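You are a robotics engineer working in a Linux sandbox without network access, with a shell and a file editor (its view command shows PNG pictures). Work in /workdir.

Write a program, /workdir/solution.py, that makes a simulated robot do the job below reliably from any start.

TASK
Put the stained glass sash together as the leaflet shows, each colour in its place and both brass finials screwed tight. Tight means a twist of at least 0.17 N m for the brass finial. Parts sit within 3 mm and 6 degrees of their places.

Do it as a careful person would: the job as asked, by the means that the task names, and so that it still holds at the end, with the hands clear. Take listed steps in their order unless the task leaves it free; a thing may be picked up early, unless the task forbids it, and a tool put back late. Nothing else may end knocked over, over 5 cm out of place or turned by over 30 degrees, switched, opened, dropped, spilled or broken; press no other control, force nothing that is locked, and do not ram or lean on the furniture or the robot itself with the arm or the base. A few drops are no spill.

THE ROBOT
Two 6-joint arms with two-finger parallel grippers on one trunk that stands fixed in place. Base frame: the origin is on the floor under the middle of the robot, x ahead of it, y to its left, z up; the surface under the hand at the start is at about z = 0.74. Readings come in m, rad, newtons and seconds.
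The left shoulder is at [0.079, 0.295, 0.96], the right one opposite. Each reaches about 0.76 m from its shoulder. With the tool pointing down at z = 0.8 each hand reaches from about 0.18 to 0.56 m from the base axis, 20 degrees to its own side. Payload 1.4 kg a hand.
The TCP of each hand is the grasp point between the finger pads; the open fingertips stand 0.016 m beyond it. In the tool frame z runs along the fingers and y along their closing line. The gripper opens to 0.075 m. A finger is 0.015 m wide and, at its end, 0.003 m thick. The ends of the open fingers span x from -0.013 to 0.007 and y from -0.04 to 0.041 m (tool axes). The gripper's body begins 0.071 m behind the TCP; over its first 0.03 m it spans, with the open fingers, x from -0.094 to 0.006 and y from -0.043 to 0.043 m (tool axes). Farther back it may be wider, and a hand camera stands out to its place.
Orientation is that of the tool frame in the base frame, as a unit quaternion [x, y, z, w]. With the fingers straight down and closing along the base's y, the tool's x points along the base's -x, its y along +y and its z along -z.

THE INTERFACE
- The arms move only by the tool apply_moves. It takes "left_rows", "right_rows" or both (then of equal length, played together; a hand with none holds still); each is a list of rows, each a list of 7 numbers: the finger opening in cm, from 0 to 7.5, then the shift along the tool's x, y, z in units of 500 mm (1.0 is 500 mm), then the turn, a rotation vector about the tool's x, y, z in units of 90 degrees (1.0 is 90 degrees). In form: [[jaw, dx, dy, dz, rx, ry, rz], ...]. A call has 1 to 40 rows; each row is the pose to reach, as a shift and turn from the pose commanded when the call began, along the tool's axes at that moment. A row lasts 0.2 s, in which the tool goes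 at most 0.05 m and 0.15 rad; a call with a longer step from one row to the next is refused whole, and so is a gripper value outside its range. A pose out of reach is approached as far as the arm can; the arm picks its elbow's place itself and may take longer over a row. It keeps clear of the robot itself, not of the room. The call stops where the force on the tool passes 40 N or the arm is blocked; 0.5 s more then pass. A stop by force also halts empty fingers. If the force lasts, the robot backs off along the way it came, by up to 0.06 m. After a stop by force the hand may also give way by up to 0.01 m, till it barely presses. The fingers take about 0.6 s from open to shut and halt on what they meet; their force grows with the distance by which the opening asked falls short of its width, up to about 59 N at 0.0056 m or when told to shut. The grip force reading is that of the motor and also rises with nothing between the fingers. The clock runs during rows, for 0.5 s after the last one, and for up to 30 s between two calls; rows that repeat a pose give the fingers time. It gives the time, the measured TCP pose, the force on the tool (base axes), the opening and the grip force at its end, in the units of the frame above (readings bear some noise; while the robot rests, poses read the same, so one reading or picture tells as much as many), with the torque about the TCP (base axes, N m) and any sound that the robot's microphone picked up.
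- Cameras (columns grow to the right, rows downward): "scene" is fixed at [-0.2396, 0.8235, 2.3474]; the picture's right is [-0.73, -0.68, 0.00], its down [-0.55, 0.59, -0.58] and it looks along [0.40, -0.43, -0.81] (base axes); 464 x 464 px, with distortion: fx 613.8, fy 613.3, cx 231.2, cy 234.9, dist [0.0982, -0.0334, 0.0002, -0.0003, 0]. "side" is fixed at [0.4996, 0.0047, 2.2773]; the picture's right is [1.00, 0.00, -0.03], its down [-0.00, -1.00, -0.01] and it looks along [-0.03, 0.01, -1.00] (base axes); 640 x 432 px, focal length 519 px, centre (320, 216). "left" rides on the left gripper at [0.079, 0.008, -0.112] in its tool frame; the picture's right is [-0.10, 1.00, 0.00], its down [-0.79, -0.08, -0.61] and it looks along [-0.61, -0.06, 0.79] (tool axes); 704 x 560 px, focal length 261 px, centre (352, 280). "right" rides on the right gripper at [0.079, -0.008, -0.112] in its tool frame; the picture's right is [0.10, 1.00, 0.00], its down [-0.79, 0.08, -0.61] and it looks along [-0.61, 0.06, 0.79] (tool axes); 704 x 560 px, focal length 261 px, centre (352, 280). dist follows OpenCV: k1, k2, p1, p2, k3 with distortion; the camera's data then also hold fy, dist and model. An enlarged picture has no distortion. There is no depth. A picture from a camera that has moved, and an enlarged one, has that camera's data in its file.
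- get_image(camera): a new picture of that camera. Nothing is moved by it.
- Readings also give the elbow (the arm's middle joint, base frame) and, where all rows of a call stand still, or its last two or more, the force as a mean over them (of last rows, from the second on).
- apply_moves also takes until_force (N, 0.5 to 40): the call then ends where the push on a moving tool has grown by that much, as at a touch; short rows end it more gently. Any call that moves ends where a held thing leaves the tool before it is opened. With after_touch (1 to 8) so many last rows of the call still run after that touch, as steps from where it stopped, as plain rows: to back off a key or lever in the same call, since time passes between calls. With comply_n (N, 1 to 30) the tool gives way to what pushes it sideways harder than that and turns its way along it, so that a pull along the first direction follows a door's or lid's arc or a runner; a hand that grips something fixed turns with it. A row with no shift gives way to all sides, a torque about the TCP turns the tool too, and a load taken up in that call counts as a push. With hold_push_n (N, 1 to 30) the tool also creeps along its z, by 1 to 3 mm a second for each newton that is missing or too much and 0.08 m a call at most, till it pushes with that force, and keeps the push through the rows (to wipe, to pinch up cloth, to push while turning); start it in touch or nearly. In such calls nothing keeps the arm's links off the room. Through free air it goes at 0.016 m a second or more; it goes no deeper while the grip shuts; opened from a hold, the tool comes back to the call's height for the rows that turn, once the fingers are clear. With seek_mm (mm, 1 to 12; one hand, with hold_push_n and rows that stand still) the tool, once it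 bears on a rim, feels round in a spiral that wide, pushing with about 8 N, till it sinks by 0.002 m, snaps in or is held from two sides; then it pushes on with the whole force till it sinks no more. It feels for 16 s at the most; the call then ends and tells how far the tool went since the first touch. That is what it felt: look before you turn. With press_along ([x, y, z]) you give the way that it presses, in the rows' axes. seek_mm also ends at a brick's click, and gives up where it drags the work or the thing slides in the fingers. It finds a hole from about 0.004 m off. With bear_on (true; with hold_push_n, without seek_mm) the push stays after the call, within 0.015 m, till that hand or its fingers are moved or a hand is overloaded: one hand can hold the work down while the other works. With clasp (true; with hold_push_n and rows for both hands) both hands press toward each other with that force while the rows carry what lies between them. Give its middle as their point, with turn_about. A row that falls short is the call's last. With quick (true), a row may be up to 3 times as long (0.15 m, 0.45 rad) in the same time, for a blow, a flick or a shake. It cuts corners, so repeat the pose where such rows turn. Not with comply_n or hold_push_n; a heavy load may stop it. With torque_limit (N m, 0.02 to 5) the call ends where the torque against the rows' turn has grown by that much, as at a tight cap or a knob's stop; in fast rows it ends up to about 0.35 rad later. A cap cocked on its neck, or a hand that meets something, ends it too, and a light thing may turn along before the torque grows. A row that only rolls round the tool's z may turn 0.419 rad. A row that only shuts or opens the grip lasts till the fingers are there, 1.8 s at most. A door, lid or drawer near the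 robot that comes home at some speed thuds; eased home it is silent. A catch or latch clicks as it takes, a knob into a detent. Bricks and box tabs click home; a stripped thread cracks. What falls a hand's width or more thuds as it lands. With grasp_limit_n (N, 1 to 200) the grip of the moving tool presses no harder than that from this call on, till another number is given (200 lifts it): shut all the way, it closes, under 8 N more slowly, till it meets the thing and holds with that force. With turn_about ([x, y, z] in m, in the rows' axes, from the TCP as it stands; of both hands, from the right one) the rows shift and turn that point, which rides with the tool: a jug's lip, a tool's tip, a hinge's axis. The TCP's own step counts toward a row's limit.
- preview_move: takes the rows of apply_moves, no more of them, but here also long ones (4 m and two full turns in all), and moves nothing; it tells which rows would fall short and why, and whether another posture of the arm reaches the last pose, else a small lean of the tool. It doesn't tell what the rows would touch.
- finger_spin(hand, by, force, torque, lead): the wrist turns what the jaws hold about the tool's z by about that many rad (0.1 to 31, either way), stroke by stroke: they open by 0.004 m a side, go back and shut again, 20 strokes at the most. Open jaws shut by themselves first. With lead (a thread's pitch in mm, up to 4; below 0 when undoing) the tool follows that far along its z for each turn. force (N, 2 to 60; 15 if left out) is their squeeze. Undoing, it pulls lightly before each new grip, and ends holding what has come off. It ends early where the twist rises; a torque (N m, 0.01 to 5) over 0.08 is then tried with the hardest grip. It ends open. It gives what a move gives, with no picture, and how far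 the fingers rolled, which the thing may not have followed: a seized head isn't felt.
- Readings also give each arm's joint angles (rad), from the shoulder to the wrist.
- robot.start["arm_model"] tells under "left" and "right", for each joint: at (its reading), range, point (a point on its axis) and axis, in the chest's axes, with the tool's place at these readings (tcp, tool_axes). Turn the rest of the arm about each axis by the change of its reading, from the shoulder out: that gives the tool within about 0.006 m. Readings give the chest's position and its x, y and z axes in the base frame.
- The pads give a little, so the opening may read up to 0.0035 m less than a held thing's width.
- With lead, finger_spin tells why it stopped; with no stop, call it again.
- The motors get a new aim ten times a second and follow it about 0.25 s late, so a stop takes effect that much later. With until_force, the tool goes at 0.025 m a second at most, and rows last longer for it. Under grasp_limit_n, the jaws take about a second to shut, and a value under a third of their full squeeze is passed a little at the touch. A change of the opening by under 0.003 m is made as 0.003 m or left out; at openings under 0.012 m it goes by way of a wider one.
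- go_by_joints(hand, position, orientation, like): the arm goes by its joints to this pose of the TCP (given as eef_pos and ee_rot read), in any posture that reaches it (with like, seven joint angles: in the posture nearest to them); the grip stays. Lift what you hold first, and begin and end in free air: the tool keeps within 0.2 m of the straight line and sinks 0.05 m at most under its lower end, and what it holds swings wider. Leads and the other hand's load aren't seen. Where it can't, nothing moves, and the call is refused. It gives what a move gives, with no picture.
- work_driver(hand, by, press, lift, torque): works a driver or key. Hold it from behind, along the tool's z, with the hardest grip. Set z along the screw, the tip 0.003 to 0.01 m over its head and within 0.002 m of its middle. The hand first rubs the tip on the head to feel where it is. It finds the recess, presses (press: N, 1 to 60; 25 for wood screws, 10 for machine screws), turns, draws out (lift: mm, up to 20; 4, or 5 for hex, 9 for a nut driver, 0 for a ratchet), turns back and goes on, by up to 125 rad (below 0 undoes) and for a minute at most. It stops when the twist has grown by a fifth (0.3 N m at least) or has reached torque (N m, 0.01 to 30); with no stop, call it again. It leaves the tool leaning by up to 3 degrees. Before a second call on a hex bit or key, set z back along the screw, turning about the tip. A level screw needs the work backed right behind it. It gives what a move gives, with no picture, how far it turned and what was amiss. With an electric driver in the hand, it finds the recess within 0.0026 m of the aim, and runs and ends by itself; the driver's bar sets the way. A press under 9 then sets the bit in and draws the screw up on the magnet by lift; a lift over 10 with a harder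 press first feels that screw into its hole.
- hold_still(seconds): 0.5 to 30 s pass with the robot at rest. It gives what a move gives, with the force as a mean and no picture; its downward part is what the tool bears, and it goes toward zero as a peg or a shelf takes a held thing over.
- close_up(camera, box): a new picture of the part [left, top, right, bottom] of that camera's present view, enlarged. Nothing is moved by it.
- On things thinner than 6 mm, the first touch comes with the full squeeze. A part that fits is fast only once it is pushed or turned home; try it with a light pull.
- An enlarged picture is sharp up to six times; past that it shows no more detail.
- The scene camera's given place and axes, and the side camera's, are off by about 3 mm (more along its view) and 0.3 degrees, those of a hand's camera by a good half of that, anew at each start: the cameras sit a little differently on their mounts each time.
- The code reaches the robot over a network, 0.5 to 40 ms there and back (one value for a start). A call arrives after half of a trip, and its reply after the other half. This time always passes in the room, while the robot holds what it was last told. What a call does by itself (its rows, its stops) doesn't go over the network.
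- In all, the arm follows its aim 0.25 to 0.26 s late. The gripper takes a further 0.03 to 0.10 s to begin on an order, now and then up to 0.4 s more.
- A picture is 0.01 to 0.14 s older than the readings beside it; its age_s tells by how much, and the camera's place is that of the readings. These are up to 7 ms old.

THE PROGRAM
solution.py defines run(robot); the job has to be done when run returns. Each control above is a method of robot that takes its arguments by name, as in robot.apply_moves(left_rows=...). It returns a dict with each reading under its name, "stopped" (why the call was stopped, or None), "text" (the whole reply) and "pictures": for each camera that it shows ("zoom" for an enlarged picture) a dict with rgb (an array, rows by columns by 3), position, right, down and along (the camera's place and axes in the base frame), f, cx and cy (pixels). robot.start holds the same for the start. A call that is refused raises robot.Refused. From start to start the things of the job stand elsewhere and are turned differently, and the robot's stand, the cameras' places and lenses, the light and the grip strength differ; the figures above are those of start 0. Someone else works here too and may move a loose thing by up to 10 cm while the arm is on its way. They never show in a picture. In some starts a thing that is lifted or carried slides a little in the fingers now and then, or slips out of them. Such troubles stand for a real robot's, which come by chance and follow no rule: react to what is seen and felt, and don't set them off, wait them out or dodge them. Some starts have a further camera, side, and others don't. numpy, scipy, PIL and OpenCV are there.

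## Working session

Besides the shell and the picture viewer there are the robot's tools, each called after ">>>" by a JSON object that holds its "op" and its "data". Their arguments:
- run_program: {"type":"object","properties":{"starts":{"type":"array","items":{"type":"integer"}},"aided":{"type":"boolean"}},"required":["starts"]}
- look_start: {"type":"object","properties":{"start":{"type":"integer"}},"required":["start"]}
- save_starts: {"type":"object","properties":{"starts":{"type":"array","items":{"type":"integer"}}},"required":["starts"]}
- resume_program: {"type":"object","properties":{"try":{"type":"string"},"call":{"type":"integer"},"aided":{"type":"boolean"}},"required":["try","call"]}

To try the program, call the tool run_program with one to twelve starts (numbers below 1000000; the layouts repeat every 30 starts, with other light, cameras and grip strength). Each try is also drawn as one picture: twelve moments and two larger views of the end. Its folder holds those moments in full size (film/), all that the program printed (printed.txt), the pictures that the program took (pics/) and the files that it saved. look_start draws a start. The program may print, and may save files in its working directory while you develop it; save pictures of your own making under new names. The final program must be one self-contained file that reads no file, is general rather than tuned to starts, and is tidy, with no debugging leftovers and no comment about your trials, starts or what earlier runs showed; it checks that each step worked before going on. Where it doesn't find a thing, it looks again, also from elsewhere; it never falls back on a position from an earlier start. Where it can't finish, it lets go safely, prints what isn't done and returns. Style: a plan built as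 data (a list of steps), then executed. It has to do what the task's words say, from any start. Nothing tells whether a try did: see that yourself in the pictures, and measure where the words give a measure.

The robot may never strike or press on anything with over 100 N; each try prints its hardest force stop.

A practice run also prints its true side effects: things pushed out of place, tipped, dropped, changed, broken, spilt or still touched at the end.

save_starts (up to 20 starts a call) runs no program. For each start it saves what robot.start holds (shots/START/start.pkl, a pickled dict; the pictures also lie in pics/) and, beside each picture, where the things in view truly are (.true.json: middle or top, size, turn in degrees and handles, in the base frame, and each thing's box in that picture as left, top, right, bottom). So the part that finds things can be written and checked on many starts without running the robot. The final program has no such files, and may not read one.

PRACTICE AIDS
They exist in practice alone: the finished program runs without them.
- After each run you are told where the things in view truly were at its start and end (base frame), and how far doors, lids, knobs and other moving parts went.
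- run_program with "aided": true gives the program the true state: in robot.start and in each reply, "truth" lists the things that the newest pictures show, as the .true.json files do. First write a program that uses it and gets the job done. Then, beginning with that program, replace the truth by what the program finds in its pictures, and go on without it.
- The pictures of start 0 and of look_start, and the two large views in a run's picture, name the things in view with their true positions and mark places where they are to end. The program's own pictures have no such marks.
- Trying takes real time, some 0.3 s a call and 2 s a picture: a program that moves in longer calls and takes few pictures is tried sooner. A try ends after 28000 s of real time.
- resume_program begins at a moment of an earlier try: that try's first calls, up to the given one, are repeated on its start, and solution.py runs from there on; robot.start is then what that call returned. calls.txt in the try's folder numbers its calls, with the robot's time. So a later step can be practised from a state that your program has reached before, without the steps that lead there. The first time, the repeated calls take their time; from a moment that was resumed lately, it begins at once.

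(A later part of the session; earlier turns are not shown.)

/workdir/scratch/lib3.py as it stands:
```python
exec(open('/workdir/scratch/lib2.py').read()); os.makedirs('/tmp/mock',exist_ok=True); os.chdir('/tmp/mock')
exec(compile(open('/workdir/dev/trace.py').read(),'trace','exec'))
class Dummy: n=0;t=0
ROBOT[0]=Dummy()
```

```bash
cd /workdir && cat src/j_survey.py src/k_work.py
```

```text
# ---------------------------------------------------------------------------------------------------------------------
# Finding the things on the table.

THINGS = ["frame", "rack", "rack", "block", "head rail"] + 3 * ["cross bar"] + 2 * ["finial"]
LOOKOUTS = np.array([[0.1, -0.3, 1.7, 1.5, np.pi / 2, 0], [0.6, 0, 1.45, 1.5, np.pi / 2, 0], [-0.1, 0.45, 1, 1.5, np.pi / 2, -0.5],
                     [-0.75, 0.3, 1.1, 1.5, np.pi / 2, -0.9], [0.9, 0.4, 1.05, 1.5, np.pi / 2, -0.5],
                     [-0.3, 0.5, 0.95, 1.5, np.pi / 2, 0.6], [0.3, 0.5, 0.95, 1.5, np.pi / 2, 0.4],
                     [-0.35, 0.05, 1.35, 1.5, np.pi / 2, -0.2]])
LIKELY, PROVEN = 0.35, 0.38


class Surveyor(Hands):
    def __init__(self, robot):
        super().__init__(robot)
        self.groups, self.missing, self.marks, self.random = [], [], [], np.random.default_rng(0)
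        for kind in THINGS:
            base = Body(self.scene.filter, kind, None, np.eye(4), doubt(0, 0))
            self.groups.append([base] + [Body(self.scene.filter, name, base, local, doubt([1, 0.4, 0.2], [1.2, 0.4, 1]))
                                         for name, local in CONTENTS.get(kind, [])])
        self.blank, self.lookouts = self.scene.save(), LOOKOUTS

    def lose(self, body):
        """Takes a body out of the scene, with all that it carries, to be searched for."""
        group = [body] + [other for other in self.scene.bodies if other.carrier is body]
        self.scene.bodies = [other for other in self.scene.bodies if other not in group]
        self.missing.append(group)

    def in_sight(self, view, points):
        """Whether most of these points lie in a view, with nothing known before them."""
        rays = points - view.camera.pose()[:3, 3]
        return np.mean(view.shows(*view.project(points)) & (self.scene.cast(view.camera, rays)[0] > 0.9)) > 0.75

    def overview(self, arm):
        """A whole view from a hand's camera, fitted to the known bodies, and the materials of its pixels; None if it doesn't fit."""
        view, before = self.picture(arm.camera), self.scene.save()
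        if arm.camera.table_colour is None:
            arm.camera.table_colour = table_colour(view)
        supports = fit(self.scene, [view], self.scene.bodies)
        if supports and np.median(list(supports.values())) < PROVEN:
            self.scene.restore(before)
            return view, None
        labels = materials_in(view)
        self.marks.append(at_points(view, labels, SPOTS, UNKNOWN))
        trusted = np.array(self.marks[min(2, len(self.marks) // 3):])
        self.scene.table = ConvexHull(largest_patch((trusted == TABLE).any(axis=0))[:, :2]).equations
        return view, labels

    def prove(self, template, view, T, fallen):
        """Looks closely at a likely pose, and adds the group to the scene, lying as fits best, if its edges are there."""
        def tried(guess, sigma):
            base.put(None, guess, sigma)
            for pane in group[1:] if kind == "rack" else []:
                pane.kind = glass_of(close, labels, pane.pose())
            scene.bodies += group
            supports = fit(scene, [view, close], group, within=min(0.012, template.radius / 12))
            result = min(supports.get(base, 0), np.mean([supports.get(body, 0) for body in group])), scene.save()
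            scene.restore(before)
            return result

        scene, group, base, kind, before = self.scene, template.group, template.group[0], template.group[0].kind, self.scene.save()
        if not self.in_sight(view, apply(T, np.vstack([points for _, points in template.inner]))):
            return False
        close = self.picture(view.camera, apply(T, template.corners))
        labels, rests = materials_in(close), RESTS[kind] if fallen and kind in RESTS else [template.rest]
        if template.radius < 0.05:
            guesses = [at_rest(kind, Template(group, rest).refined(scene, close, labels, T) @ rest) for rest in rests]
        else:
            guesses = [at_rest(kind, T @ turn(Z, yaw) @ template.rest) for yaw in (0, np.pi)[:1 + (kind == "upright")]]
        results = [tried(guess, table_doubt(guess, 60, 12)) for guess in guesses]
        if fallen and kind in RESTS and max(share for share, _ in results) < PROVEN + 0.1:
            results += [tried(T, doubt(8, 6)) for guess in guesses for T in leaning(kind, guess, view.camera.pose()[:3, 3])]
        share, after = max(results, key=lambda result: result[0])
        if share > PROVEN:
            scene.restore(after)
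        return share > PROVEN

    def look_for_missing(self, arm, fallen):
        """Searches a hand's view for what is missing; what has fallen may lie in any way."""
        view, labels = self.overview(arm)
        absent = set()
        for group in list(self.missing) if labels is not None else []:
            kind = group[0].kind
            for rest in RESTS.get(kind, [np.eye(4)])[:None if fallen else 1] if kind not in absent else []:
                template = Template(group, rest)
                found = template.search(self.scene, view, labels) if template.radius > 0.05 or self.scene.bodies else []
                if any(score > LIKELY and self.prove(template, view, T, fallen) for score, T in found):
                    self.missing.remove(group)
                    break
            else:
                absent.add(kind)

    def look_round(self, least, fallen):
        """Looks from one place after another till nothing is missing."""
        for number, (posture, arm) in enumerate(itertools.product(self.lookouts, self.arms)):
            if number >= least and not self.missing:
                return
            self.travel(arm, posture)
            self.look_for_missing(arm, fallen)
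        if self.missing:
            self.lookouts = LOOKOUTS + self.random.uniform(-1, 1, LOOKOUTS.shape) * [0.2, 0.05, 0.1, 0, 0.15, 0.5]
            raise Trouble("not found: " + ", ".join(group[0].kind for group in self.missing))

    def survey(self):
        """Finds the table, the things on it and the leaflet's stand, which hides a patch of the table."""
        self.scene.restore(self.blank)
        self.missing, self.marks, self.scene.table = list(self.groups), [], None
        self.look_round(8, False)
        marks = np.array(self.marks[2:])
        patch = largest_patch((marks == PAPER).any(axis=0) & (marks != TABLE).all(axis=0) & (self.scene.inside_table(SPOTS) > 0))
        if len(patch) > 50:
            hull = ConvexHull(patch[:, :2])
            front = np.argmin(np.ptp(patch[hull.simplices, 1], axis=1) * hull.equations[:, 0])
            yaw = np.arctan2(hull.equations[front, 0], -hull.equations[front, 1])
            T = shift(patch[hull.simplices[front, 0]]) @ turn(Z, yaw)
            x, y, _ = apply(inverse(T), patch).T
            self.scene.add("leaflet", None, T @ shift((x[y < 0.04].min() + x[y < 0.04].max()) / 2 * X), doubt(0, 0))


# ---------------------------------------------------------------------------------------------------------------------
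# Handling: taking a part, setting it down, setting it into a seat, and screwing a finial down.

PECKS = np.array([[0, 0], [0, 0], [0.7, 0], [-0.7, 0], [0, 0.6], [0, -0.6], [1.4, 0], [-1.4, 0]]) * MM
EMPTY, STROKE_OPENING = 1.2 * MM, 36 * MM
Stroke = namedtuple("Stroke", "grip pace torque")
RUNNING_STROKE, FIRM_STROKE, PITCH = Stroke(25, 0.04, 0.22), Stroke(45, 0.008, 0.24), 1 * MM


def is_tight(strokes):
    """Judges by the firm strokes, newest first, each as the height before it and whether it reached the torque. A tight finial
    is down and has stopped the hand twice, or has sunk no more while the firm fingers slid round it."""
    heights, stops = zip(*strokes) if strokes else ((), ())
    return (sum(stops[:2]) == 2 or len(heights) > 4 and heights[4] - heights[0] < 0.2 * MM) and heights[0] < 2.5 * MM


def squared(body, local, grasp):
    """The pose that a body takes in the hand when the fingers press it square and into their middle."""
    across = local[1, :3]
    if body.kind == "finial" and abs(across[2]) < 0.8:
        across = unit(across * [1, 1, 0])
    else:
        across = np.sign(across) * (np.abs(across) == np.abs(across).max())
    point, axis = apply(local, [grasp.points])[0], np.cross(local[:3, :3] @ across, Y)
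    return shift(point * [1, 0, 1]) @ turn(unit(axis), np.arcsin(np.linalg.norm(axis))) @ shift(-point) @ local


def backed_off(tool, length):
    return shift(length * way_out(tool)) @ tool


class Fitting:
    """A part on its way to a goal in a holder. Its seat is the middle of its underside there, in the holder's axes."""

    def __init__(self, step, arm, part, holder, goal):
        box = apply(goal, part.shape.box)
        self.step, self.arm, self.part, self.holder, self.goal = step, arm, part, holder, goal
        self.socket, self.length = shift([*box[:, :2].mean(axis=0), box[:, 2].min()]), np.ptp(box[:, 0]) / 2
        self.twist, self.lever = inverse(self.socket) @ goal, max(0.03, self.length)
        self.entry, self.inside = step.entry * MM, step.inside * MM

    def seat(self, height=0.0):
        return self.holder.pose() @ self.socket @ shift(height * Z)

    def tool(self, height, aside=(0, 0)):
        return self.seat(height) @ shift([*aside, 0]) @ self.twist @ inverse(self.part.relative())

    def foot(self):
        return (self.part.relative() @ inverse(self.twist))[:3, 3]

    def height(self):
        return (inverse(self.seat()) @ self.part.pose() @ inverse(self.twist))[2, 3]

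    def release(self):
        """The height down to which the hand can follow the part."""
        grasp, fall = self.twist @ inverse(self.part.relative()), self.step.fall * MM
        return fall and min(lowest_heights(self.step, grasp[None], self.arm.width + 3 * MM)[0], fall)

    def spots(self):
        """The places to look at closely, each as the corners of a box."""
        boxes = [span(0.02, x * MM) for x in (-STUD_X, STUD_X)] if self.step.kind == "head rail" else [span(2 * self.length)]
        return [apply(self.seat(self.entry), grid(xs, span(0.02), (-0.005, 0.02))) for xs in boxes]


class Worker(Surveyor):
    def __init__(self, robot):
        super().__init__(robot)
        self.frame = self.groups[0][0]
        self.planner, self.origins, self.whereabouts = Planner(self.scene, self.frame), {}, {}

    def settle(self, arm, target, point=FINGERTIP, within=0.7 * MM, yaw_weight=0.04):
        """Steers till a point of the tool is over its place."""
        for _ in range(4):
            miss, twist = arm.miss(target, point), as_twist(target @ inverse(arm.pose()))[3:]
            if np.linalg.norm(miss * [1, 1, 0.25]) < within and np.linalg.norm(twist * [0.04, 0.04, yaw_weight]) < within:
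                break
            arm.steer(target, point, yaw_weight)

    def take(self, way):
        """Closes a hand on a body, looking at it on the way."""
        arm, body, grasp = way.arm, way.body, way.grasp
        if min(hand_gaps(arm, arm.q[None], opening, self.scene.poses())[0] for opening in (0, grasp.openings)) < 8 * MM:
            self.travel(arm, REST)
        arm.jaw = arm.width = grasp.openings
        self.travel(arm, arm.solve(backed_off(body.pose() @ grasp.poses, 0.045), margin=0.7))
        for length in (0.016, 0):
            expected = inverse(arm.pose()) @ body.pose() @ grasp.poses
            self.locate([body], [arm], [apply(body.pose(), grasp.points + grid(*[span(min(0.12, 2 * body.shape.radius))] * 3))])
            surprise = as_twist(inverse(arm.pose() @ expected) @ body.pose() @ grasp.poses)
            if np.linalg.norm(surprise * np.repeat([1, 0.05], 3)) > 8 * MM + length / 2:
                raise Trouble(f"the {body} stands a little elsewhere")
            arm.glide(backed_off(body.pose() @ grasp.poses, length))
        self.settle(arm, body.pose() @ grasp.poses, within=1.2 * MM)
        self.origins.setdefault(body, (body.carrier, body.relative()))
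        if body.kind == "rack":
            arm.grip(grasp.widths - 2.5 * MM * (not grasp.rough), 12)
        else:
            arm.grip(0)
        if not -3 * MM < arm.width - grasp.widths < 3 * MM + 8 * MM * grasp.rough or arm.width < EMPTY:
            arm.grip(grasp.openings)
            raise Lost(body)
        self.whereabouts[body] = [(body.carrier, body.relative())]
        local = inverse(arm.pose()) @ body.pose()
        body.put(arm, local if slides(body, grasp) else squared(body, local, grasp), doubt(0.3, 0.3))
        unsettle(body, 4 if grasp.rough else 1.5)
        if not slides(body, grasp):
            arm.burden = [(5, LINKS[5] + apply(body.relative(), [body.shape.centre])[0], MASSES[body.kind.split()[-1]])]

    def extract(self, arm, body):
        """Lifts a held part straight up till it is free, or as far as the arm can."""
        lifts = shift(np.arange(0.01, 0.17, 0.005)[:, None] * Z)
        lifts = lifts[:1 + np.sum(~np.isnan(arm.solve(lifts[1:] @ arm.pose(), margin=0.3)).any(axis=1))]
        free = gaps(apply(lifts @ body.pose(), body.shape.skin), 0, self.scene.poses([body])) > 8 * MM
        arm.trace((lifts @ arm.pose())[:np.r_[free, True].argmax() + 1], 0.008, learn=False)

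    def let_go(self, arm, opening):
        arm.burden = []
        arm.follow([arm.q], 0.01, learn=False)
        arm.grip(opening)

    def set_down(self, arm, tool, opening):
        """Lowers what a hand holds onto the table, lets go, and looks where it has come to rest."""
        body, tool = self.scene.held(arm), shift(-1.5 * MM * Z) @ tool
        arm.glide(tool, 0.006, learn=False)
        arm.steer(tool, FINGERTIP, learn=False)
        T = at_rest(body.kind, body.pose())
        self.let_go(arm, opening)
        body.put(None, T, table_doubt(T, 2, 2))
        self.whereabouts.pop(body)
        self.withdraw(arm, way_out(arm.pose()))
        self.locate([body], [arm], leeway=1)

    def carry(self, way):
        """Takes a body and sets it down on the table."""
        arm, body, grasp = way.arm, way.body, way.grasp
        level = body.kind in LEVEL_LOADS
        path = self.planner.level_path(arm, body, grasp, self.scene.poses(), way.goal) if level else None
        if level and path is None:
            raise Trouble(f"there is no free way for the {body}")
        if arm_gaps(arm, arm.solve(way.goal @ grasp.poses, margin=0)[None], arm.other.balls())[0] < ARMS_APART + 0.08:
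            self.travel(arm.other, REST)
        self.take(way)
        tool = way.goal @ (grasp.poses if level or grasp.rough else inverse(body.relative()))
        if level:
            arm.glide(path[0] @ grasp.poses, 0.006, learn=False)
            arm.trace(path @ grasp.poses, 0.008, learn=False)
        else:
            self.extract(arm, body)
            self.travel(arm, arm.solve(shift(0.02 * Z) @ tool, margin=0.5))
            if not grasp.rough:
                self.locate([body], [arm])
                tool = way.goal @ inverse(body.relative())
        self.set_down(arm, tool, grasp.openings)

    def align(self, fitting, eyes, height):
        """Brings the part over its entry, by eye."""
        arm = fitting.arm
        for _ in range(3):
            self.settle(arm, fitting.tool(height), fitting.foot(), 0.6 * MM, fitting.lever)
            foreseen = fitting.tool(height)
            self.locate([fitting.part, fitting.holder], eyes, fitting.spots(), leeway=0.5)
            if np.linalg.norm(apply(inverse(foreseen) @ fitting.tool(height), [fitting.foot()]) - fitting.foot()) < 1.2 * MM:
                break

    def enter(self, fitting, start, aside, pushes):
        """Lowers the part in short steps till it is inside; where it sticks, pushes and wiggles it. Tells whether it got in."""
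        arm, foot, stalls = fitting.arm, fitting.foot(), 0
        self.settle(arm, fitting.tool(start, aside), foot, 0.4 * MM, fitting.lever)
        while fitting.height() > fitting.inside:
            before = fitting.height()
            caught = before < fitting.entry - 2 * MM
            if stalls < 2:
                arm.steer(fitting.tool(before - (3.5 + 2 * stalls) * MM, aside), foot, fitting.lever, learn=False)
            elif stalls < 4 and pushes or stalls < 6 and caught:
                arm.press(-min(3 * stalls - 2, 7) * Z + caught * (-1) ** stalls * min(stalls, 4) * fitting.seat()[:3, 0], foot)
            else:
                return False
            stalls = 0 if before - fitting.height() > (1 if stalls < 2 else 2.5) * MM else stalls + 1
        return True

    def lower(self, fitting):
        """Lowers the part as far as the hand can follow it. Tells whether it got deep enough to be let go."""
        arm, end = fitting.arm, fitting.release()
        for _ in range(6):
            before = fitting.height()
            if before < end + 1.5 * MM:
                break
            arm.glide(fitting.tool(max(end, before - 0.04)), 0.007, learn=False)
            if before - fitting.height() < 1 * MM:
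                arm.press(-6 * Z, fitting.foot())
                if before - fitting.height() < 2 * MM:
                    break
        return fitting.height() < max(end + 4 * MM, 0.7 * fitting.entry)

    def insert(self, fitting):
        """Brings a held part to its seat, watched by the other hand's camera, and lets it go in there."""
        arm, part, holder = fitting.arm, fitting.part, fitting.holder
        self.travel(arm, arm.solve(fitting.tool(fitting.entry + 0.022), margin=0.5))
        busy = arm.solve(np.array([fitting.tool(fitting.entry), fitting.tool(fitting.release())]), margin=0)
        eyes = [arm] + self.watch(arm.other, np.vstack(fitting.spots()), busy, arm.pose()[:3, 1])
        self.locate([part, holder], eyes, [corners(part, holder)])
        self.align(fitting, eyes, fitting.entry + (15 if fitting.step.fall or fitting.entry > 0.06 else 7) * MM)
        self.whereabouts[part].insert(0, (holder, fitting.goal))
        start = fitting.entry + 3 * MM
        for attempt, aside in enumerate(PECKS):
            if self.enter(fitting, start, aside, attempt > 1) and self.lower(fitting):
                break
            start = min(fitting.entry, fitting.height() + 2 * MM) + 3 * MM
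            arm.glide(fitting.tool(start + 2 * MM), 0.005, learn=False)
            self.locate([part, holder], eyes, fitting.spots(), leeway=1)
        else:
            raise Trouble(f"the {part} doesn't go in")
        self.let_go(arm, arm.width + 13 * MM)
        part.put(*self.whereabouts.pop(part)[0], doubt([0.5, 0.5, 3], 0.7))
        self.withdraw(arm, Z)
        self.locate([part], [arm] + self.watch(arm.other, corners(part), along=arm.pose()[:3, 1]), leeway=1.5)

    def transfer(self, way, step):
        """Takes a part and sets it into a holder."""
        self.take(way)
        self.extract(way.arm, way.body)
        self.insert(Fitting(step, way.arm, way.body, way.holder, way.goal))

    def twist(self, arm, tools, grip, pace, torque):
        """Grips a finial, turns it through these poses and lets go. Tells whether the torque was reached on the way."""
        self.settle(arm, tools[0], within=1 * MM)
        arm.grip(0, grip)
        if abs(arm.width - 24 * MM) > 3 * MM:
            raise Trouble("the fingers didn't close on the finial")
        try:
            arm.trace(shift(-1 * MM * Z) @ tools[1:], pace, learn=False, torque_limit=torque)
        except Stopped:
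            pass
        reason = arm.reply["stopped"] or ""
        arm.grip(STROKE_OPENING)
        return "torque grew" in reason

    def screw(self, step, finial):
        """Runs a finial down its stud in strokes; just over the head rail, goes on with slow, firm ones till it is tight."""
        arm, angles = max(((arm, stroke_angles(arm, self.frame.pose() @ seat_of(step))) for arm in self.arms), key=lambda pair: len(pair[1]))
        if len(angles) < 10:
            raise Trouble("no hand reaches the finial")
        fitting = Fitting(step, arm, finial, self.frame, seat_of(step, -THREAD * MM))
        turns = turn(Z, angles) @ FINIAL_GRASP
        arm.jaw = arm.width = STROKE_OPENING
        self.travel(arm, arm.solve(fitting.seat(0.035) @ turns[0], margin=0.5))
        eyes = [arm] + self.watch(arm.other, fitting.spots()[0], arm.solve(fitting.seat() @ turns[::6], margin=0), arm.pose()[:3, 0])
        self.locate([finial, self.frame], eyes, fitting.spots(), leeway=1.5)
        arm.glide(fitting.seat(fitting.height()) @ turns[0])
        stopped, firm_strokes = False, []
        for _ in range(1200 // len(angles)):
            height = fitting.height()
            free_run = np.sum(angles[0] - angles < 2 * np.pi * (height - 0.5 * MM) / PITCH)
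            firm = stopped or free_run < 10
            tools = fitting.seat(height) @ turns[:12 if firm else free_run]
            stopped = self.twist(arm, tools, *(FIRM_STROKE if firm else RUNNING_STROKE))
            firm_strokes = [(height, stopped), *firm_strokes] if firm else []
            if is_tight(firm_strokes):
                return self.withdraw(arm, Z)
            reached = np.argmax(np.trace(inverse(arm.pose()) @ tools, axis1=1, axis2=2))
            arm.trace(tools[reached::-1], 0.09, quick=True)
            finial.loosen(doubt([0, 0, 1], 0))
            self.locate([finial, self.frame], eyes, fitting.spots(), leeway=1)
        raise Trouble("the finial doesn't get tight")
```

```bash
cd /workdir && cat src/l_main.py; cat dev/trace.py dev/full.py dev/drop.py dev/build.sh scratch/lg.sh
```

```text
# ---------------------------------------------------------------------------------------------------------------------
# The job: its tasks, what is done when one of them fails, and the plan.

Task = namedtuple("Task", "words action arguments")
ATTEMPTS = 12


class Builder(Worker):
    def __init__(self, robot):
        super().__init__(robot)
        self.site, self.seated = np.eye(4), {}

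    def open_steps(self):
        return [step for step in STEPS if step not in self.seated or self.seated[step].carrier is not self.frame]

    def prepare(self):
        """Brings the frame to where the hands reach its seats, and the parts to where they can be taken. Where a rough grasp
        leaves a thing isn't known beforehand, so the rest is then planned anew."""
        for _ in range(8):
            self.site, moves = self.planner.best_preparation(self.open_steps(), self.site)
            for move in moves:
                if move.holder:
                    self.transfer(move, SHELVING)
                else:
                    self.carry(move)
                if move.grasp.rough:
                    break
            else:
                return

    def fetch(self, step):
        """The way to take a step's part and set it in; where there is none, things are moved first."""
        for gap in LEAST_GAPS:
            standing, self.planner.least_gap = self.scene.poses(), gap
            parts = [part for other, part in self.planner.jobs(self.open_steps(), standing) if other.kind == step.kind]
            way = next(filter(None, (self.planner.fitting(step, part, standing) for part in parts)), None)
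            if way:
                return way
            self.prepare()
        raise Trouble(f"no hand can bring a {step.kind} to its seat")

    def sits(self, step):
        T = inverse(seat_of(step)) @ self.seated[step].relative()
        return np.linalg.norm(T[:2, 3]) < 2.5 * MM and T[2, 3] < 2.5 * MM and T[2, 2] > np.cos(5 * DEG)

    def install(self, step):
        """Sets a part into the frame and sees that it sits there. One that was left stuck is drawn out and set in again."""
        if step in self.open_steps():
            way = self.fetch(step)
            self.seated[step] = way.body
        else:
            part = self.seated[step]
            self.locate([part], self.watch_any(part), leeway=1.5)
            way = not self.sits(step) and self.planner.fitting(step, part, self.scene.poses())
        if way:
            self.transfer(way, step)
        if not self.sits(step):
            raise Trouble(f"the {step.kind} doesn't sit in its place")

    def tighten(self, step):
        self.screw(step, self.seated[step])

    def put_back(self, body):
        """Brings a rack or the block back to where it stood, in stages if need be."""
        home = self.origins[body][1]
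        x, y, yaw = grid(*[np.arange(-0.03, 0.031, 0.006)] * 2, (0, -0.2, 0.2)).T
        order = np.argsort(np.hypot(x, y) + 0.03 * np.abs(yaw))
        goals = (home @ shift(np.column_stack([x, y, 0 * x])) @ turn(Z, yaw))[order[np.hypot(x, y)[order] < 0.031]]
        for gap in LEAST_GAPS:
            away, standing, self.planner.least_gap = as_twist(inverse(home) @ body.pose()), self.scene.poses(), gap
            if np.linalg.norm(away[:3]) < 0.04 and abs(away[5]) < 24 * DEG:
                return
            way = self.planner.carrying(body, standing, goals) or self.planner.carrying(body, standing, between(home, body.pose(), 8)[:5])
            if way:
                self.carry(way)
        raise Trouble(f"the {body} isn't back in its place")

    def tidy(self):
        for body in self.scene.all("rack") + self.scene.all("block"):
            if body in self.origins:
                self.put_back(body)
        for arm in self.arms:
            self.travel(arm, REST)

    def watch_any(self, body):
        """Brings the cameras of the free hands to where they see a body."""
        return [eye for arm in self.arms if not self.scene.held(arm) for eye in self.watch(arm, corners(body))]

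    def put_away(self, arm, body):
        """Gets rid of what a hand holds: back into its holder, or onto the table."""
        holder, local = self.whereabouts[body][-1]
        if body.kind in LEVEL_LOADS:
            return self.set_down(arm, at_rest(body.kind, body.pose()) @ inverse(body.relative()), arm.width + 16 * MM)
        self.extract(arm, body)
        if holder:
            try:
                return self.insert(Fitting(SHELVING, arm, body, holder, local))
            except Lost:
                self.extract(arm, body)
        places = self.planner.free_places(body, rest_of(body.kind, local) if not holder else np.eye(4), [self.scene.poses()])
        tools = np.vstack([local[None][:not holder], places[:300]]) @ inverse(body.relative())
        q = arm.solve(shift([[[0, 0, 0]], [[0, 0, 0.02]]]) @ tools, margin=0.5)
        for k in np.flatnonzero(~np.isnan(q).any(axis=(0, 2))):
            if hand_gaps(arm, q[:, k], arm.width + 16 * MM, self.scene.poses([body]), 3 * MM).min() > 0:
                self.travel(arm, q[1, k])
                return self.set_down(arm, tools[k], arm.width + 16 * MM)
        raise Trouble(f"there is no place to put the {body}")

    def refind(self, body, places):
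        """Looks for a body in the places where it may be, and failing that all over the table."""
        for carrier, local in places:
            body.put(carrier, local, doubt(1, 1) if carrier else table_doubt(local, 1, 1))
            eyes = self.watch_any(body)
            try:
                if eyes:
                    return self.locate([body], eyes, leeway=1.5, needed=PROVEN / SEEN_WELL)
            except Lost:
                pass
        self.lose(body)

    def recover(self, trouble):
        """Empties and frees the hands, and finds again what has been moved or dropped."""
        lost = {}
        if isinstance(trouble, Lost) and not isinstance(trouble.body.carrier, Arm):
            lost = {body: [(body.carrier, body.relative())] for body in (trouble.body.carrier, trouble.body) if body}
        for arm in self.arms:
            body = self.scene.held(arm)
            if body:
                if body.kind != "rack":
                    arm.grip(0)
                if arm.width > EMPTY:
                    self.put_away(arm, body)
                    continue
                arm.burden, lost[body] = [], self.whereabouts.pop(body)
                body.put(*lost[body][-1], doubt(1, 1))
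            if hand_gaps(arm, arm.q[None], 0, self.scene.poses())[0] < 0.012:
                arm.grip(max(arm.jaw, arm.width + 10 * MM * (arm.jaw == 0)))
                self.withdraw(arm, way_out(arm.pose()))
        for body, places in lost.items():
            if body in self.scene.bodies:
                self.refind(body, places)
        self.look_round(0, True)

    def achieve(self, task):
        """Tries a task, and again after each failure has been dealt with. Tells whether it got done."""
        trouble = None
        for attempt in range(ATTEMPTS):
            try:
                if trouble:
                    self.recover(trouble)
                self.planner.variety = min(0.4 * attempt, 1.5)
                task.action(self, *task.arguments)
                return True
            except (Trouble, ValueError, IndexError) as failure:
                trouble = failure
                print(f"Couldn't {task.words} yet: {trouble}.")
        return False

    def give_up(self):
        """Lets go of what is still held and clears the hands, as far as that can be done safely."""
        self.missing = []
        self.achieve(Task("empty the hands", Builder.recover, [None]))
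        self.achieve(PLAN[-1])


PLAN = [
    Task("find the parts", Builder.survey, []),
    Task("bring the frame and the parts in reach", Builder.prepare, []),
    *[Task(f"set in the {step.kind} at {step.x} mm", Builder.install, [step]) for step in STEPS if step.kind != "finial"],
    *[Task(f"{words} the finial at {step.x} mm", action, [step]) for step in STEPS if step.kind == "finial"
      for words, action in (("put on", Builder.install), ("tighten", Builder.tighten))],
    Task("put the racks back and clear the hands", Builder.tidy, []),
]


def run(robot):
    builder = Builder(robot)
    for number, task in enumerate(PLAN):
        if not builder.achieve(task):
            builder.give_up()
            print("Not done:", "; ".join(task.words for task in PLAN[number:]))
            return
    print("The sash is put together and both finials are tight.")
import io,traceback,functools
LOG=open('log.txt','w') if 'Stub' not in globals() else sys.stdout
SAVE_OVERLAYS=False
class Counted:
    def __init__(s,robot,n=0): s.__dict__.update(robot=robot,n=n,start=robot.start,Refused=robot.Refused,t=0,last=None)
    def __getattr__(s,name):
        f=getattr(s.robot,name)
        def call(**k):
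            s.n+=1; w=time.time(); r=f(**k); s.t=r.get('t',s.t); s.last=r; a=STATS.setdefault(name,[0,0,0]); a[0]+=1; a[1]+=round(time.time()-w,2); a[2]+=len(k.get('left_rows') or k.get('right_rows') or [])
            txt=r.get('text','')
            extra=[l for l in txt.split('\n') if not l.startswith(('t:','left_','right_','chest ')) and l.strip() and 'joints allow' not in l] if name not in ('get_image','close_up') else []
            if extra: log('   !',name,' | '.join(extra)[:400])
            return r
        return call
STATS={}; ROBOT=[None]; T0=time.time()
def log(*a): print('[%d %.0fs w%.0f]'%(ROBOT[0].n,ROBOT[0].t,time.time()-T0),*a,file=LOG,flush=True)
class Pk(pickle.Pickler):
    def persistent_id(s,o):
        if o is ROBOT[0]: return 'robot'
        if isinstance(o,np.ndarray) and o.dtype==np.uint8 and o.ndim==3: return ('png',cv2.imencode('.jpg',o,[cv2.IMWRITE_JPEG_QUALITY,97])[1].tobytes())
        if isinstance(o,Shape): return 'shape:'+next(k for k,v in SHAPES.items() if v is o)
        if isinstance(o,type) and globals().get(o.__name__) is o: return 'class:'+o.__name__
class Upk(pickle.Unpickler):
    def persistent_load(s,p): return cv2.imdecode(np.frombuffer(p[1],np.uint8),1) if p[0]=='png' else ROBOT[0] if p=='robot' else SHAPES[p[6:]] if p[:6]=='shape:' else globals()[p[6:]]
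def dump(obj,name):
    try: Pk(open(name,'wb')).dump(obj)
    except Exception as e: log('dump failed',repr(e))
def load(name):
    o=Upk(open(name,'rb')).load()
    if hasattr(o,'planner'): o.planner.least_gap=LEAST_GAPS[0]; o.planner.falls={}; o.planner.seats={}
    return o
def wrap(cls,name):
    def deco(f):
        old=getattr(cls,name); setattr(cls,name,lambda s,*a,**k: f(old,s,*a,**k)); return f
    return deco
FITS=[]; _fit=fit
def fit(scene,views,bodies,**k):
    r=_fit(scene,views,bodies,**k); FITS.append((views,r)); return r
def in_seat(fitting): return tw(inverse(fitting.seat())@fitting.part.pose()@inverse(fitting.twist))
@wrap(Hands,'locate')
def _(old,s,bodies,arms,*a,**k):
    FITS.clear(); before=[b.pose() for b in bodies]; rel=[b.relative() for b in bodies]; ok=False
    saved=s.scene.save()
    try: r=old(s,bodies,arms,*a,**k); ok=True; return r
    finally:
        log('  look' if ok else '  LOST',''.join(a.hand[0] for a in arms),'; '.join('%s %s d%s'%(b,'/'.join('%.2f'%r.get(b,-1) for _,r in FITS),tw(inverse(T)@b.relative()).round(1)) for b,T in zip(bodies,rel)))
        if FITS and (SAVE_OVERLAYS or not ok):
            for i,v in enumerate(FITS[0][0]): overlay(s.scene,v,'o%04d_%d.jpg'%(ROBOT[0].n,i))
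        if FITS and (SAVE_OVERLAYS or not ok): dump((s.scene,saved,bodies,FITS[0][0]),'loc_%04d.pkl'%ROBOT[0].n)
@wrap(Worker,'take')
def _(old,s,way):
    log('take',way.body,way.arm,'grasp',tw(way.grasp.poses).round(0),'rough' if way.grasp.rough else '','at',way.body.centre().round(3)*100); old(s,way); log('  width %.1f force %.0f'%(way.arm.width*1000,way.arm.reply[way.arm.hand+'_gripper_force']))
@wrap(Worker,'settle')
def _(old,s,arm,target,point=FINGERTIP,*a,**k):
    n=ROBOT[0].n; m=arm.miss(target,point); old(s,arm,target,point,*a,**k); log('  settle',ROBOT[0].n-n,m*1000,'->',arm.miss(target,point)*1000,tw(target@inverse(arm.pose()))[3:])
def traced(name):
    @wrap(Worker,name)
    def _(old,s,fitting,*a,**k):
        saved={n:getattr(Arm,n) for n in ('steer','press','glide')}; tr=[]
        for n,f in saved.items(): setattr(Arm,n,lambda a_,*b,f=f,n=n,**c: (f(a_,*b,**c),tr.append(('' if n=='steer' else n[0].upper())+'(%.1f %.1f %.1f)'%tuple(in_seat(fitting)[:3])))[0])
        r=None
        try: r=old(s,fitting,*a,**k); return r
        finally:
            for n,f in saved.items(): setattr(Arm,n,f)
            log('  '+name,r,' '.join(tr),in_seat(fitting)[3:].round(1))
traced('enter'); traced('lower')
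def wrench(arm): return 'F',np.round(arm.reply[arm.hand+'_wrist_force'],1),'T',np.round(arm.reply[arm.hand+'_wrist_torque'],2)
@wrap(Worker,'twist')
def _(old,s,arm,tools,grip,*a):
    r=old(s,arm,tools,grip,*a); log('  twist',grip,r,'h %.1f'%((tools[0][2,3]-s.frame.pose()[2,3])/MM-183-20),'off',tw(inverse(tools[0])@arm.pose())[[0,1,2,5]].round(1)); return r
@wrap(Surveyor,'prove')
def _(old,s,t,v,T,fallen):
    FITS.clear(); r=old(s,t,v,T,fallen); b=t.group[0]
    if FITS and (r or fallen): log('  prove',b,r,(T[:2,3]*100).round(0),' '.join('/'.join('%.0f'%(100*f[1].get(x,0)) for x in t.group) for f in FITS),*([b.centre()*1000,b.pose()[2,:3]] if r and fallen else []))
    if FITS and fallen: overlay(s.scene,FITS[-1][0][1],'p%04d.jpg'%ROBOT[0].n)
    FITS.clear(); return r
@wrap(Surveyor,'overview')
def _(old,s,arm):
    r=old(s,arm); log(' overview',arm,'%.2f'%np.median(list(FITS[-1][1].values()) or [0]),[str(g[0]) for g in s.missing]); overlay(s.scene,r[0],'v%04d.jpg'%ROBOT[0].n); FITS.clear(); return r
def xy(T): return '(%.0f,%.0f,%.0f)'%(T[0,3]*100,T[1,3]*100,np.degrees(np.arctan2(T[1,1],T[0,1]))-90)
def moves_text(moves): return ' '.join(f"{m.body.kind[:3]}{m.arm.hand[0].upper()}{'~'*int(m.grasp.rough)}{'!'*int(m.body.kind=='frame' and m.grasp.widths<.025)}" for m in moves)
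@wrap(Planner,'rehearse')
def _(old,s,site,*a):
    t=time.process_time(); r=old(s,site,*a); log('site',xy(site),'bad',r[1],'%.0fs'%(time.process_time()-t),moves_text(r[0])); return r
@wrap(Worker,'carry')
def _(old,s,way): log('CARRY',way.body,'to',xy(way.goal)); old(s,way); log('  down at',xy(way.body.pose()))

RESUME=None; UPTO=99
_print=print; NOTES=[]
def print(*a,**k):
    if k: return _print(*a,**k)
    log('###',*a); e=sys.exc_info()[1]
    if e is not None:
        tb=traceback.extract_tb(e.__traceback__); log('    at',' > '.join(f.name for f in tb if f.name not in('_','<lambda>','achieve')))
        if not isinstance(e,Trouble): log(traceback.format_exc())
        if not isinstance(e,(Trouble,)) or len(NOTES)>=14 or sum(n.split(':',1)[1]==str(e)[:60] for n in NOTES[-2:])==2-('no hand' in str(e)) and 'no hand' in NOTES[-1]+'no hand'*('no hand' not in str(e)): raise KeyboardInterrupt
        NOTES.append('%d:%s'%(ROBOT[0].n,str(e)[:60])); dump(BUILDER[0],'fail_%04d.pkl'%ROBOT[0].n)
BUILDER=[None]
def run(robot):
    ROBOT[0]=robot=Counted(robot)
    if RESUME: W=load(RESUME); robot.n=int(RESUME[-8:-4])
    else: W=Builder(robot); W.done=0
    BUILDER[0]=W
    try:
        while W.done<min(UPTO,len(PLAN)):
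            dump(W,'state_%04d.pkl'%robot.n); log('TASK',W.done,PLAN[W.done].words)
            if not W.achieve(PLAN[W.done]): W.give_up(); break
            W.done+=1
        dump(W,'state_%04d.pkl'%robot.n)
    except (Exception,KeyboardInterrupt) as e: log(traceback.format_exc()); NOTES.append(repr(e.__context__ or e)[:80])
    log('END',W.done,STATS,'cpu',time.process_time()); _print('done',W.done,'of',len(PLAN),'troubles',len(NOTES),NOTES[-1:])
# test only: lets parts fall on their way, to practise the recovery
@wrap(Worker,'insert')
def _(old,s,fitting):
    if not hasattr(s,'todrop'):
        s.rg=np.random.default_rng(int(abs(s.robot.start['pictures']['left']['position'][0])*1e7)); k=s.rg.integers(3)
        s.todrop=[STEPS[i] for i in [(s.rg.integers(2),8+s.rg.integers(3)),(2+s.rg.integers(3),5+s.rg.integers(3),12),(2+s.rg.integers(3),8+s.rg.integers(3))][k]]
    if fitting.step in s.todrop:
        s.todrop.remove(fitting.step); arm=fitting.arm; path=find_path(s.scene,arm,arm.solve(fitting.tool(fitting.entry+.022),margin=.5)); f=s.rg.uniform(.1,.75)
        arm.follow(path[:1+int(f*len(path))],TRAVEL_PACE); log('DROP',fitting.part,'share %.2f'%f,fitting.part.centre()*1000); arm.grip(arm.width+.02); raise Stopped('dropped '+fitting.part.kind)
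    return old(s,fitting)
#!/bin/sh
# usage: build.sh [extra files]  -> solution.py
cd /workdir; if [ $# -eq 0 ]; then cat src/[a-z]_*.py > solution.py; else cat src/[a-z]_*.py dev/devlib.py "$@" > solution.py; fi; python -m py_compile solution.py
#!/bin/sh
# usage: lg.sh run [from] [to]
grep -v -e '^  File' -e '^    [a-zA-Z~^]' -e '^     ' -e 'joints allow a turn.*]$' /workdir/runs/$1*/log.txt | cut -c1-${W:-230} | awk -F'[][ ]' -v a=${2:-0} -v b=${3:-99999} '{n=($2+0>0)?$2+0:n} n>=a && n<=b'
```

```bash
cd /workdir && sh scratch/lg.sh 026_start169 | head -90; ls runs/026_start169 | head -60
```

```text
[0 0s w0] TASK 0 find the parts
[3 3s w2]  overview left hand 0.00 ['frame', 'rack', 'rack', 'block', 'head rail', 'cross bar', 'cross bar', 'cross bar', 'finial', 'finial']
[4 3s w10]   prove frame True [50. -1.] 64
[5 3s w59]   prove rack True [52. 24.] 63/69/70/66
[6 3s w112]   prove rack True [ 46. -31.] 59/58/61/70
[11 3s w186]   prove head rail True [30.  1.] 65
[12 3s w196]   prove cross bar True [ 54. -16.] 65
[13 3s w205]   prove cross bar True [36. -5.] 61
[16 3s w221]   prove cross bar True [23. -2.] 52
[17 3s w225]   prove finial True [ 33. -19.] 46
[18 3s w228]   prove finial True [61. 35.] 57
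[21 46s w237]  overview right hand 0.52 ['block']
[27 55s w282]  overview left hand 0.58 ['block']
[31 63s w314]  overview right hand 0.53 ['block']
[32 63s w347]   prove block True [35. 34.] 65/64/62
[34 72s w353]  overview left hand 0.62 []
[36 75s w360]  overview right hand 0.56 []
[38 79s w366]  overview left hand 0.64 []
[40 82s w372]  overview right hand 0.50 []
[40 82s w373] TASK 1 bring the frame and the parts in reach
[40 82s w417] site (35,5,-260) bad 0 3s croR croL~ heaR finL~ fraR
[40 82s w417] CARRY cross bar to (42,-44,-199)
[40 82s w417] take cross bar right hand grasp [ -17.   -0.   24. -179.    0.   16.]  at [37.  -4.3 74.7]
[42 96s w429]   look r cross bar 0.60 d[-0.  -1.2 -0.   0.  -0.  -0. ]
[44 98s w431]   look r cross bar 0.58 d[ 0.1 -0.  -0.  -0.  -0.  -0. ]
[47 101s w433]   settle 2 [ 0.56  1.23 -0.04] -> [0.72 0.94 0.3 ] [-0.04 -0.19 -0.07]
[48 102s w434]   width 18.9 force 51
[51 110s w448]   look r cross bar 0.54 d[ 0.3 -0.   0.   0.1  0.1  0.1]
[57 116s w454]   look r cross bar 0.60 d[-0.1  0.   0.   0.  -0.  -0.1]
[57 116s w454]   down at (42,-44,-199)
[57 116s w454] CARRY cross bar to (40,48,-163)
[57 116s w454] take cross bar left hand grasp [  -1.   -3.   23. -171.    0.    0.] rough at [23.8 -1.7 74.7]
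[59 121s w459]   look l cross bar 0.58 d[ 1.1  0.1 -0.   0.   0.  -0.2]
[61 123s w461]   look l cross bar 0.53 d[0.1 0.2 0.  0.  0.  0. ]
[63 125s w463]   settle 1 [ 0.64 -1.3  -0.17] -> [ 0.94 -0.65  1.18] [-0.17 -0.22 -0.02]
[64 126s w464]   width 19.1 force 51
[72 139s w484]   look l cross bar 0.64 d[-0.6 -1.4  0.  -0.  -0.   1.6]
[72 139s w484]   down at (40,48,-161)
[72 139s w490] site (35,5,-260) bad 0 2s heaL finL~ fraR
[72 139s w490] CARRY head rail to (40,56,18)
[72 139s w490] take head rail left hand grasp [-88.   0.  22.   0. 180.   0.]  at [30.7  2.1 75. ]
[74 146s w497]   look l head rail 0.69 d[-0.5 -0.5  0.   0.  -0.   0.1]
[76 147s w499]   look l head rail 0.70 d[-0.4 -0.4 -0.   0.   0.   0. ]
[79 150s w501]   settle 2 [ 1.44 -0.07 -0.21] -> [ 0.18 -0.48  0.42] [ 0.19 -0.11  0.3 ]
[80 151s w502]   width 29.4 force 51
[83 160s w522]   look l head rail 0.67 d[ 0.8 -0.2  0.5 -0.  -0.2 -0.3]
[89 166s w528]   look l head rail 0.67 d[ 0.3 -0.1  0.  -0.   0.   0.3]
[89 166s w528]   down at (40,56,19)
[89 166s w528] CARRY finial to (26,-7,-75)
[89 166s w528] take finial left hand grasp [-10.   1.  10. -11.  99. -13.] rough at [60.1 36.5 75.3]
[91 171s w535]   LOST l finial 0.00/0.00/0.00/0.03 d[0. 0. 0. 0. 0. 0.]
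[91 171s w535] ### Couldn't bring the frame and the parts in reach yet: the finial isn't where it was.
[91 171s w535]     at prepare > carry > take > locate
[94 182s w563]   LOST lr finial 0.05/0.05/0.06/0.08 d[0. 0. 0. 0. 0. 0.]
[97 197s w579]  overview left hand 0.63 ['finial']
[99 201s w584]  overview right hand 0.53 ['finial']
[101 204s w590]  overview left hand 0.60 ['finial']
[102 204s w596]   prove finial False [59. 36.] 37 18 33 14
[103 204s w600]   prove finial True [59. 36.] 39 16 25 13 [596.9  365.06 752.5 ] [-1.  0. -0.]
[103 204s w603] site (35,5,-260) bad 0 2s finL~ fraR
[103 204s w603] CARRY finial to (45,39,-47)
[103 204s w603] take finial left hand grasp [-10.   1.   5.  13.  65.   9.] rough at [59.7 36.5 75.2]
[105 214s w611]   LOST l finial 0.00/0.00/0.00/0.00 d[0. 0. 0. 0. 0. 0.]
[105 214s w611] ### Couldn't bring the frame and the parts in reach yet: the finial isn't where it was.
[105 214s w611]     at prepare > carry > take > locate
[109 222s w620]   look lr finial 0.64 d[ 0.  -0.7  0.2 -0.2 -0.  -0. ]
[109 222s w622] site (35,5,-260) bad 0 1s finL~ fraL
[109 222s w622] CARRY finial to (44,39,81)
[111 234s w631] take finial left hand grasp [-10.   1.  11. 144.  11.  83.] rough at [59.7 36.5 75.2]
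[113 238s w638]   LOST l finial 0.00/0.00/0.00/0.00 d[ 0.  0. -0.  0.  0.  0.]
[113 238s w638] ### Couldn't bring the frame and the parts in reach yet: the finial isn't where it was.
[113 238s w638]     at prepare > carry > take > locate
[113 238s w639] Traceback (most recent call last):
<run_path>.Lost: the finial isn't where it was

During handling of the above exception, another exception occurred:

Traceback (most recent call last):
KeyboardInterrupt

[113 238s w639] END 1 {'go_by_joints': [2, 1.06, 0], 'apply_moves': [58, 117.54999999999998, 488], 'get_image': [11, 8.14, 0], 'close_up': [42, 56.38, 0]} cpu 110.596357631
calls.txt
fail_0091.pkl
fail_0105.pkl
film
film.png
loc_0091.pkl
loc_0094.pkl
loc_0105.pkl
loc_0113.pkl
log.txt
o0091_0.jpg
o0094_0.jpg
o0094_1.jpg
o0105_0.jpg
o0113_0.jpg
p0102.jpg
p0103.jpg
pics
printed.txt
solution.py
state_0000.pkl
state_0040.pkl
v0003.jpg
v0021.jpg
v0027.jpg
v0031.jpg
v0034.jpg
v0036.jpg
v0038.jpg
v0040.jpg
v0097.jpg
v0099.jpg
v0101.jpg
```

```bash
cd /workdir && sh scratch/lg.sh 026_start172 | tail -n +25 | head -130
```

```text
[39 106s w459]   look r cross bar 0.66 d[-0.  -0.1 -0.  -0.  -0.   0. ]
[41 108s w460]   settle 1 [ 2.18 -0.07  1.21] -> [ 0.46 -0.56  1.02] [-0.07 -0.17  0.01]
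[42 109s w461]   width 19.0 force 60
[45 115s w474]   look r cross bar 0.56 d[ 0.1  0.1  0.1 -0.  -0.2  0.7]
[51 120s w481]   look r cross bar 0.63 d[ 0. -0.  0.  0.  0.  0.]
[51 120s w481]   down at (38,-50,80)
[51 120s w481] CARRY cross bar to (40,48,-147)
[51 120s w481] take cross bar left hand grasp [ -1.   3.  23. 171.  -0.  -0.] rough at [59.7 10.2 74.7]
[53 125s w486]   look l cross bar 0.54 d[-1.6  0.   0.  -0.   0.   0.3]
[55 127s w490]   look l cross bar 0.42/0.42/0.42/0.42 d[ 0.1 -1.4 -0.  -0.  -0.   0. ]
[55 127s w490] ### Couldn't bring the frame and the parts in reach yet: the left hand can't reach that far.
[55 127s w490]     at prepare > carry > take > glide > trace
[57 130s w494] site (37,-1,90) bad 0 2s croL~ heaR fraR
[57 130s w494] CARRY cross bar to (38,48,-149)
[57 130s w494] take cross bar left hand grasp [ -1.   3.  23. 169. -30.  -2.] rough at [59.8 10.  74.7]
[59 133s w499]   LOST l cross bar 0.00/0.02/0.06/0.05 d[ 0.  0. -0.  0.  0.  0.]
[59 133s w500] ### Couldn't bring the frame and the parts in reach yet: the cross bar isn't where it was.
[59 133s w500]     at prepare > carry > take > locate
[62 141s w513]   look lr cross bar 0.47/0.47/0.48 d[-0.3  0.4 -0.   0.  -0.  -0.2]
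[62 141s w519] site (37,-1,90) bad 0 2s croL~ heaR fraL
[62 141s w519] CARRY cross bar to (38,50,26)
[62 141s w519] take cross bar left hand grasp [ -1.   3.  23.  -1. 170. -13.] rough at [59.7 10.  74.7]
[65 155s w529]   look l cross bar 0.13/0.58 d[ 0.2 -7.1  0.   0.   0.  -0.2]
[67 158s w534]   look l cross bar 0.02/0.07/0.55 d[ 0.  -0.2  0.  -0.  -0.  -0. ]
[67 158s w534] ### Couldn't bring the frame and the parts in reach yet: the cross bar stands a little elsewhere.
[67 158s w534]     at prepare > carry > take
[69 162s w545] site (37,-1,90) bad 0 2s croL~ heaL fraL
[69 162s w545] CARRY cross bar to (36,50,-44)
[69 162s w545] take cross bar left hand grasp [ -1.   3.  23. 169. -30.  -2.] rough at [60.4  9.7 74.7]
[71 171s w556]   look l cross bar 0.12/0.08/0.54 d[-1.3 10.7 -0.   0.  -0.  -2. ]
[71 171s w556] ### Couldn't bring the frame and the parts in reach yet: the cross bar stands a little elsewhere.
[71 171s w556]     at prepare > carry > take
[71 171s w560] site (37,-1,90) bad 0 2s croL~ heaR fraL
[71 171s w560] CARRY cross bar to (36,52,-140)
[71 171s w560] take cross bar left hand grasp [ -4.   2.  23. 170.   1.  15.] rough at [59.4 10.  74.7]
[73 175s w568]   look l cross bar 0.33/0.34/0.34/0.34 d[ 0.  -0.3  0.  -0.   0.  -0.1]
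[75 178s w571]   look l cross bar 0.29/0.29/0.29/0.28 d[ 0.   0.2 -0.  -0.  -0.   0.1]
[80 188s w579]   settle 4 [11.58 -2.5  -1.43] -> [10.83 -2.08 -0.41] [-0.74 -1.12  0.32]
[82 190s w581] ### Couldn't bring the frame and the parts in reach yet: the cross bar isn't where it was.
[82 190s w581]     at prepare > carry > take
[88 199s w591]   look lr cross bar 0.53 d[ 1.4 -2.9  0.  -0.   0.   1.5]
[88 199s w597] site (37,-1,90) bad 0 2s croL~ heaR fraR
[88 199s w597] CARRY cross bar to (36,52,-181)
[88 199s w597] take cross bar left hand grasp [ -1.   3.  23. 171.  -0.  -0.] rough at [59.7 10.  74.7]
[91 207s w605]   look l cross bar 0.37/0.38/0.37/0.37 d[-0.5 -0.1  0.  -0.   0.   0.1]
[93 211s w610]   look l cross bar 0.40/0.40/0.40/0.40 d[ 0.1 -0.3 -0.  -0.  -0.   0.2]
[98 224s w622]   settle 4 [12.35 -5.58  0.51] -> [12.01 -4.92  1.42] [-1.35 -1.36  0.12]
[100 226s w624] ### Couldn't bring the frame and the parts in reach yet: the cross bar isn't where it was.
[100 226s w624]     at prepare > carry > take
[105 232s w633]   look lr cross bar 0.05/0.50 d[ 1.6 -9.1  0.   0.   0.  -0.4]
[105 232s w636] site (37,-1,90) bad 0 2s croL~ heaR fraR
[105 232s w636] CARRY cross bar to (38,48,-153)
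[105 232s w636] take cross bar left hand grasp [ -1.   3.  23. 169. -30.  -2.] rough at [60.6  9.7 74.7]
[108 241s w643]   look l cross bar 0.53 d[-0.3  0.1  0.  -0.   0.   0.2]
[110 243s w649]   LOST l cross bar 0.05/0.14/0.10/0.08 d[ 0.  0. -0.  0.  0.  0.]
[110 243s w649] ### Couldn't bring the frame and the parts in reach yet: the cross bar isn't where it was.
[110 243s w649]     at prepare > carry > take > locate
[110 243s w649] Traceback (most recent call last):
<run_path>.Lost: the cross bar isn't where it was

During handling of the above exception, another exception occurred:

Traceback (most recent call last):
KeyboardInterrupt

[110 243s w649] END 1 {'go_by_joints': [2, 1.18, 0], 'apply_moves': [61, 119.08999999999997, 477], 'get_image': [8, 6.239999999999999, 0], 'close_up': [39, 59.199999999999974, 0]} cpu 114.533875004
```

```bash
cd /workdir && cat scratch/mo.py; cat scratch/d2.py; ls runs/026_start172; python scratch/mo.py scratch/a.png 3 0.7 runs/026_start169/o0091_0.jpg runs/026_start169/o0094_0.jpg runs/026_start169/o0094_1.jpg runs/026_start169/p0103.jpg runs/026_start169/o0105_0.jpg runs/026_start169/o0113_0.jpg
```

```text
import sys,cv2,numpy as np
# usage: mo.py out cols scale files...
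out,cols,sc=sys.argv[1],int(sys.argv[2]),float(sys.argv[3])
ims=[]
for f in sys.argv[4:]:
    rot=f.endswith(':r'); f=f[:-2] if rot else f
    im=cv2.imread(f)
    if rot: im=im[::-1,::-1].copy()
    im=cv2.resize(im,None,fx=sc,fy=sc,interpolation=cv2.INTER_AREA if sc<1 else cv2.INTER_CUBIC)
    cv2.putText(im,f.split('/')[-1][:-4],(3,14),0,0.5,(0,255,255),1); ims.append(im)
H=max(i.shape[0] for i in ims);W=max(i.shape[1] for i in ims)
ims=[cv2.copyMakeBorder(i,0,H-i.shape[0],0,W-i.shape[1],0) for i in ims]
while len(ims)%cols: ims.append(ims[0]*0)
cv2.imwrite(out,np.vstack([np.hstack(ims[i:i+cols]) for i in range(0,len(ims),cols)]))
exec(open('/workdir/scratch/lib3.py').read())
for f in sys.argv[1:]:
    scene,saved,bodies,views=load('/workdir/runs/'+f); print(f,[str(b) for b in bodies]); scene.restore(saved)
    H=Hands.__new__(Hands); H.scene=scene; it=iter(views); H.picture=lambda *a:next(it)
    arms=[v.camera.carrier for v in views]; P=[a.pose() for a in arms]
    try: H.locate(bodies,arms)
    except Lost: pass
    print('   arm shift',[tw(inverse(T)@a.pose()).round(1) for a,T in zip(arms,P)])
calls.txt
fail_0055.pkl
fail_0059.pkl
fail_0067.pkl
fail_0071.pkl
fail_0082.pkl
fail_0100.pkl
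film
film.png
loc_0059.pkl
loc_0110.pkl
log.txt
o0059_0.jpg
o0110_0.jpg
pics
printed.txt
solution.py
state_0000.pkl
state_0035.pkl
v0003.jpg
v0016.jpg
v0025.jpg
v0027.jpg
v0029.jpg
v0031.jpg
v0033.jpg
v0035.jpg
```

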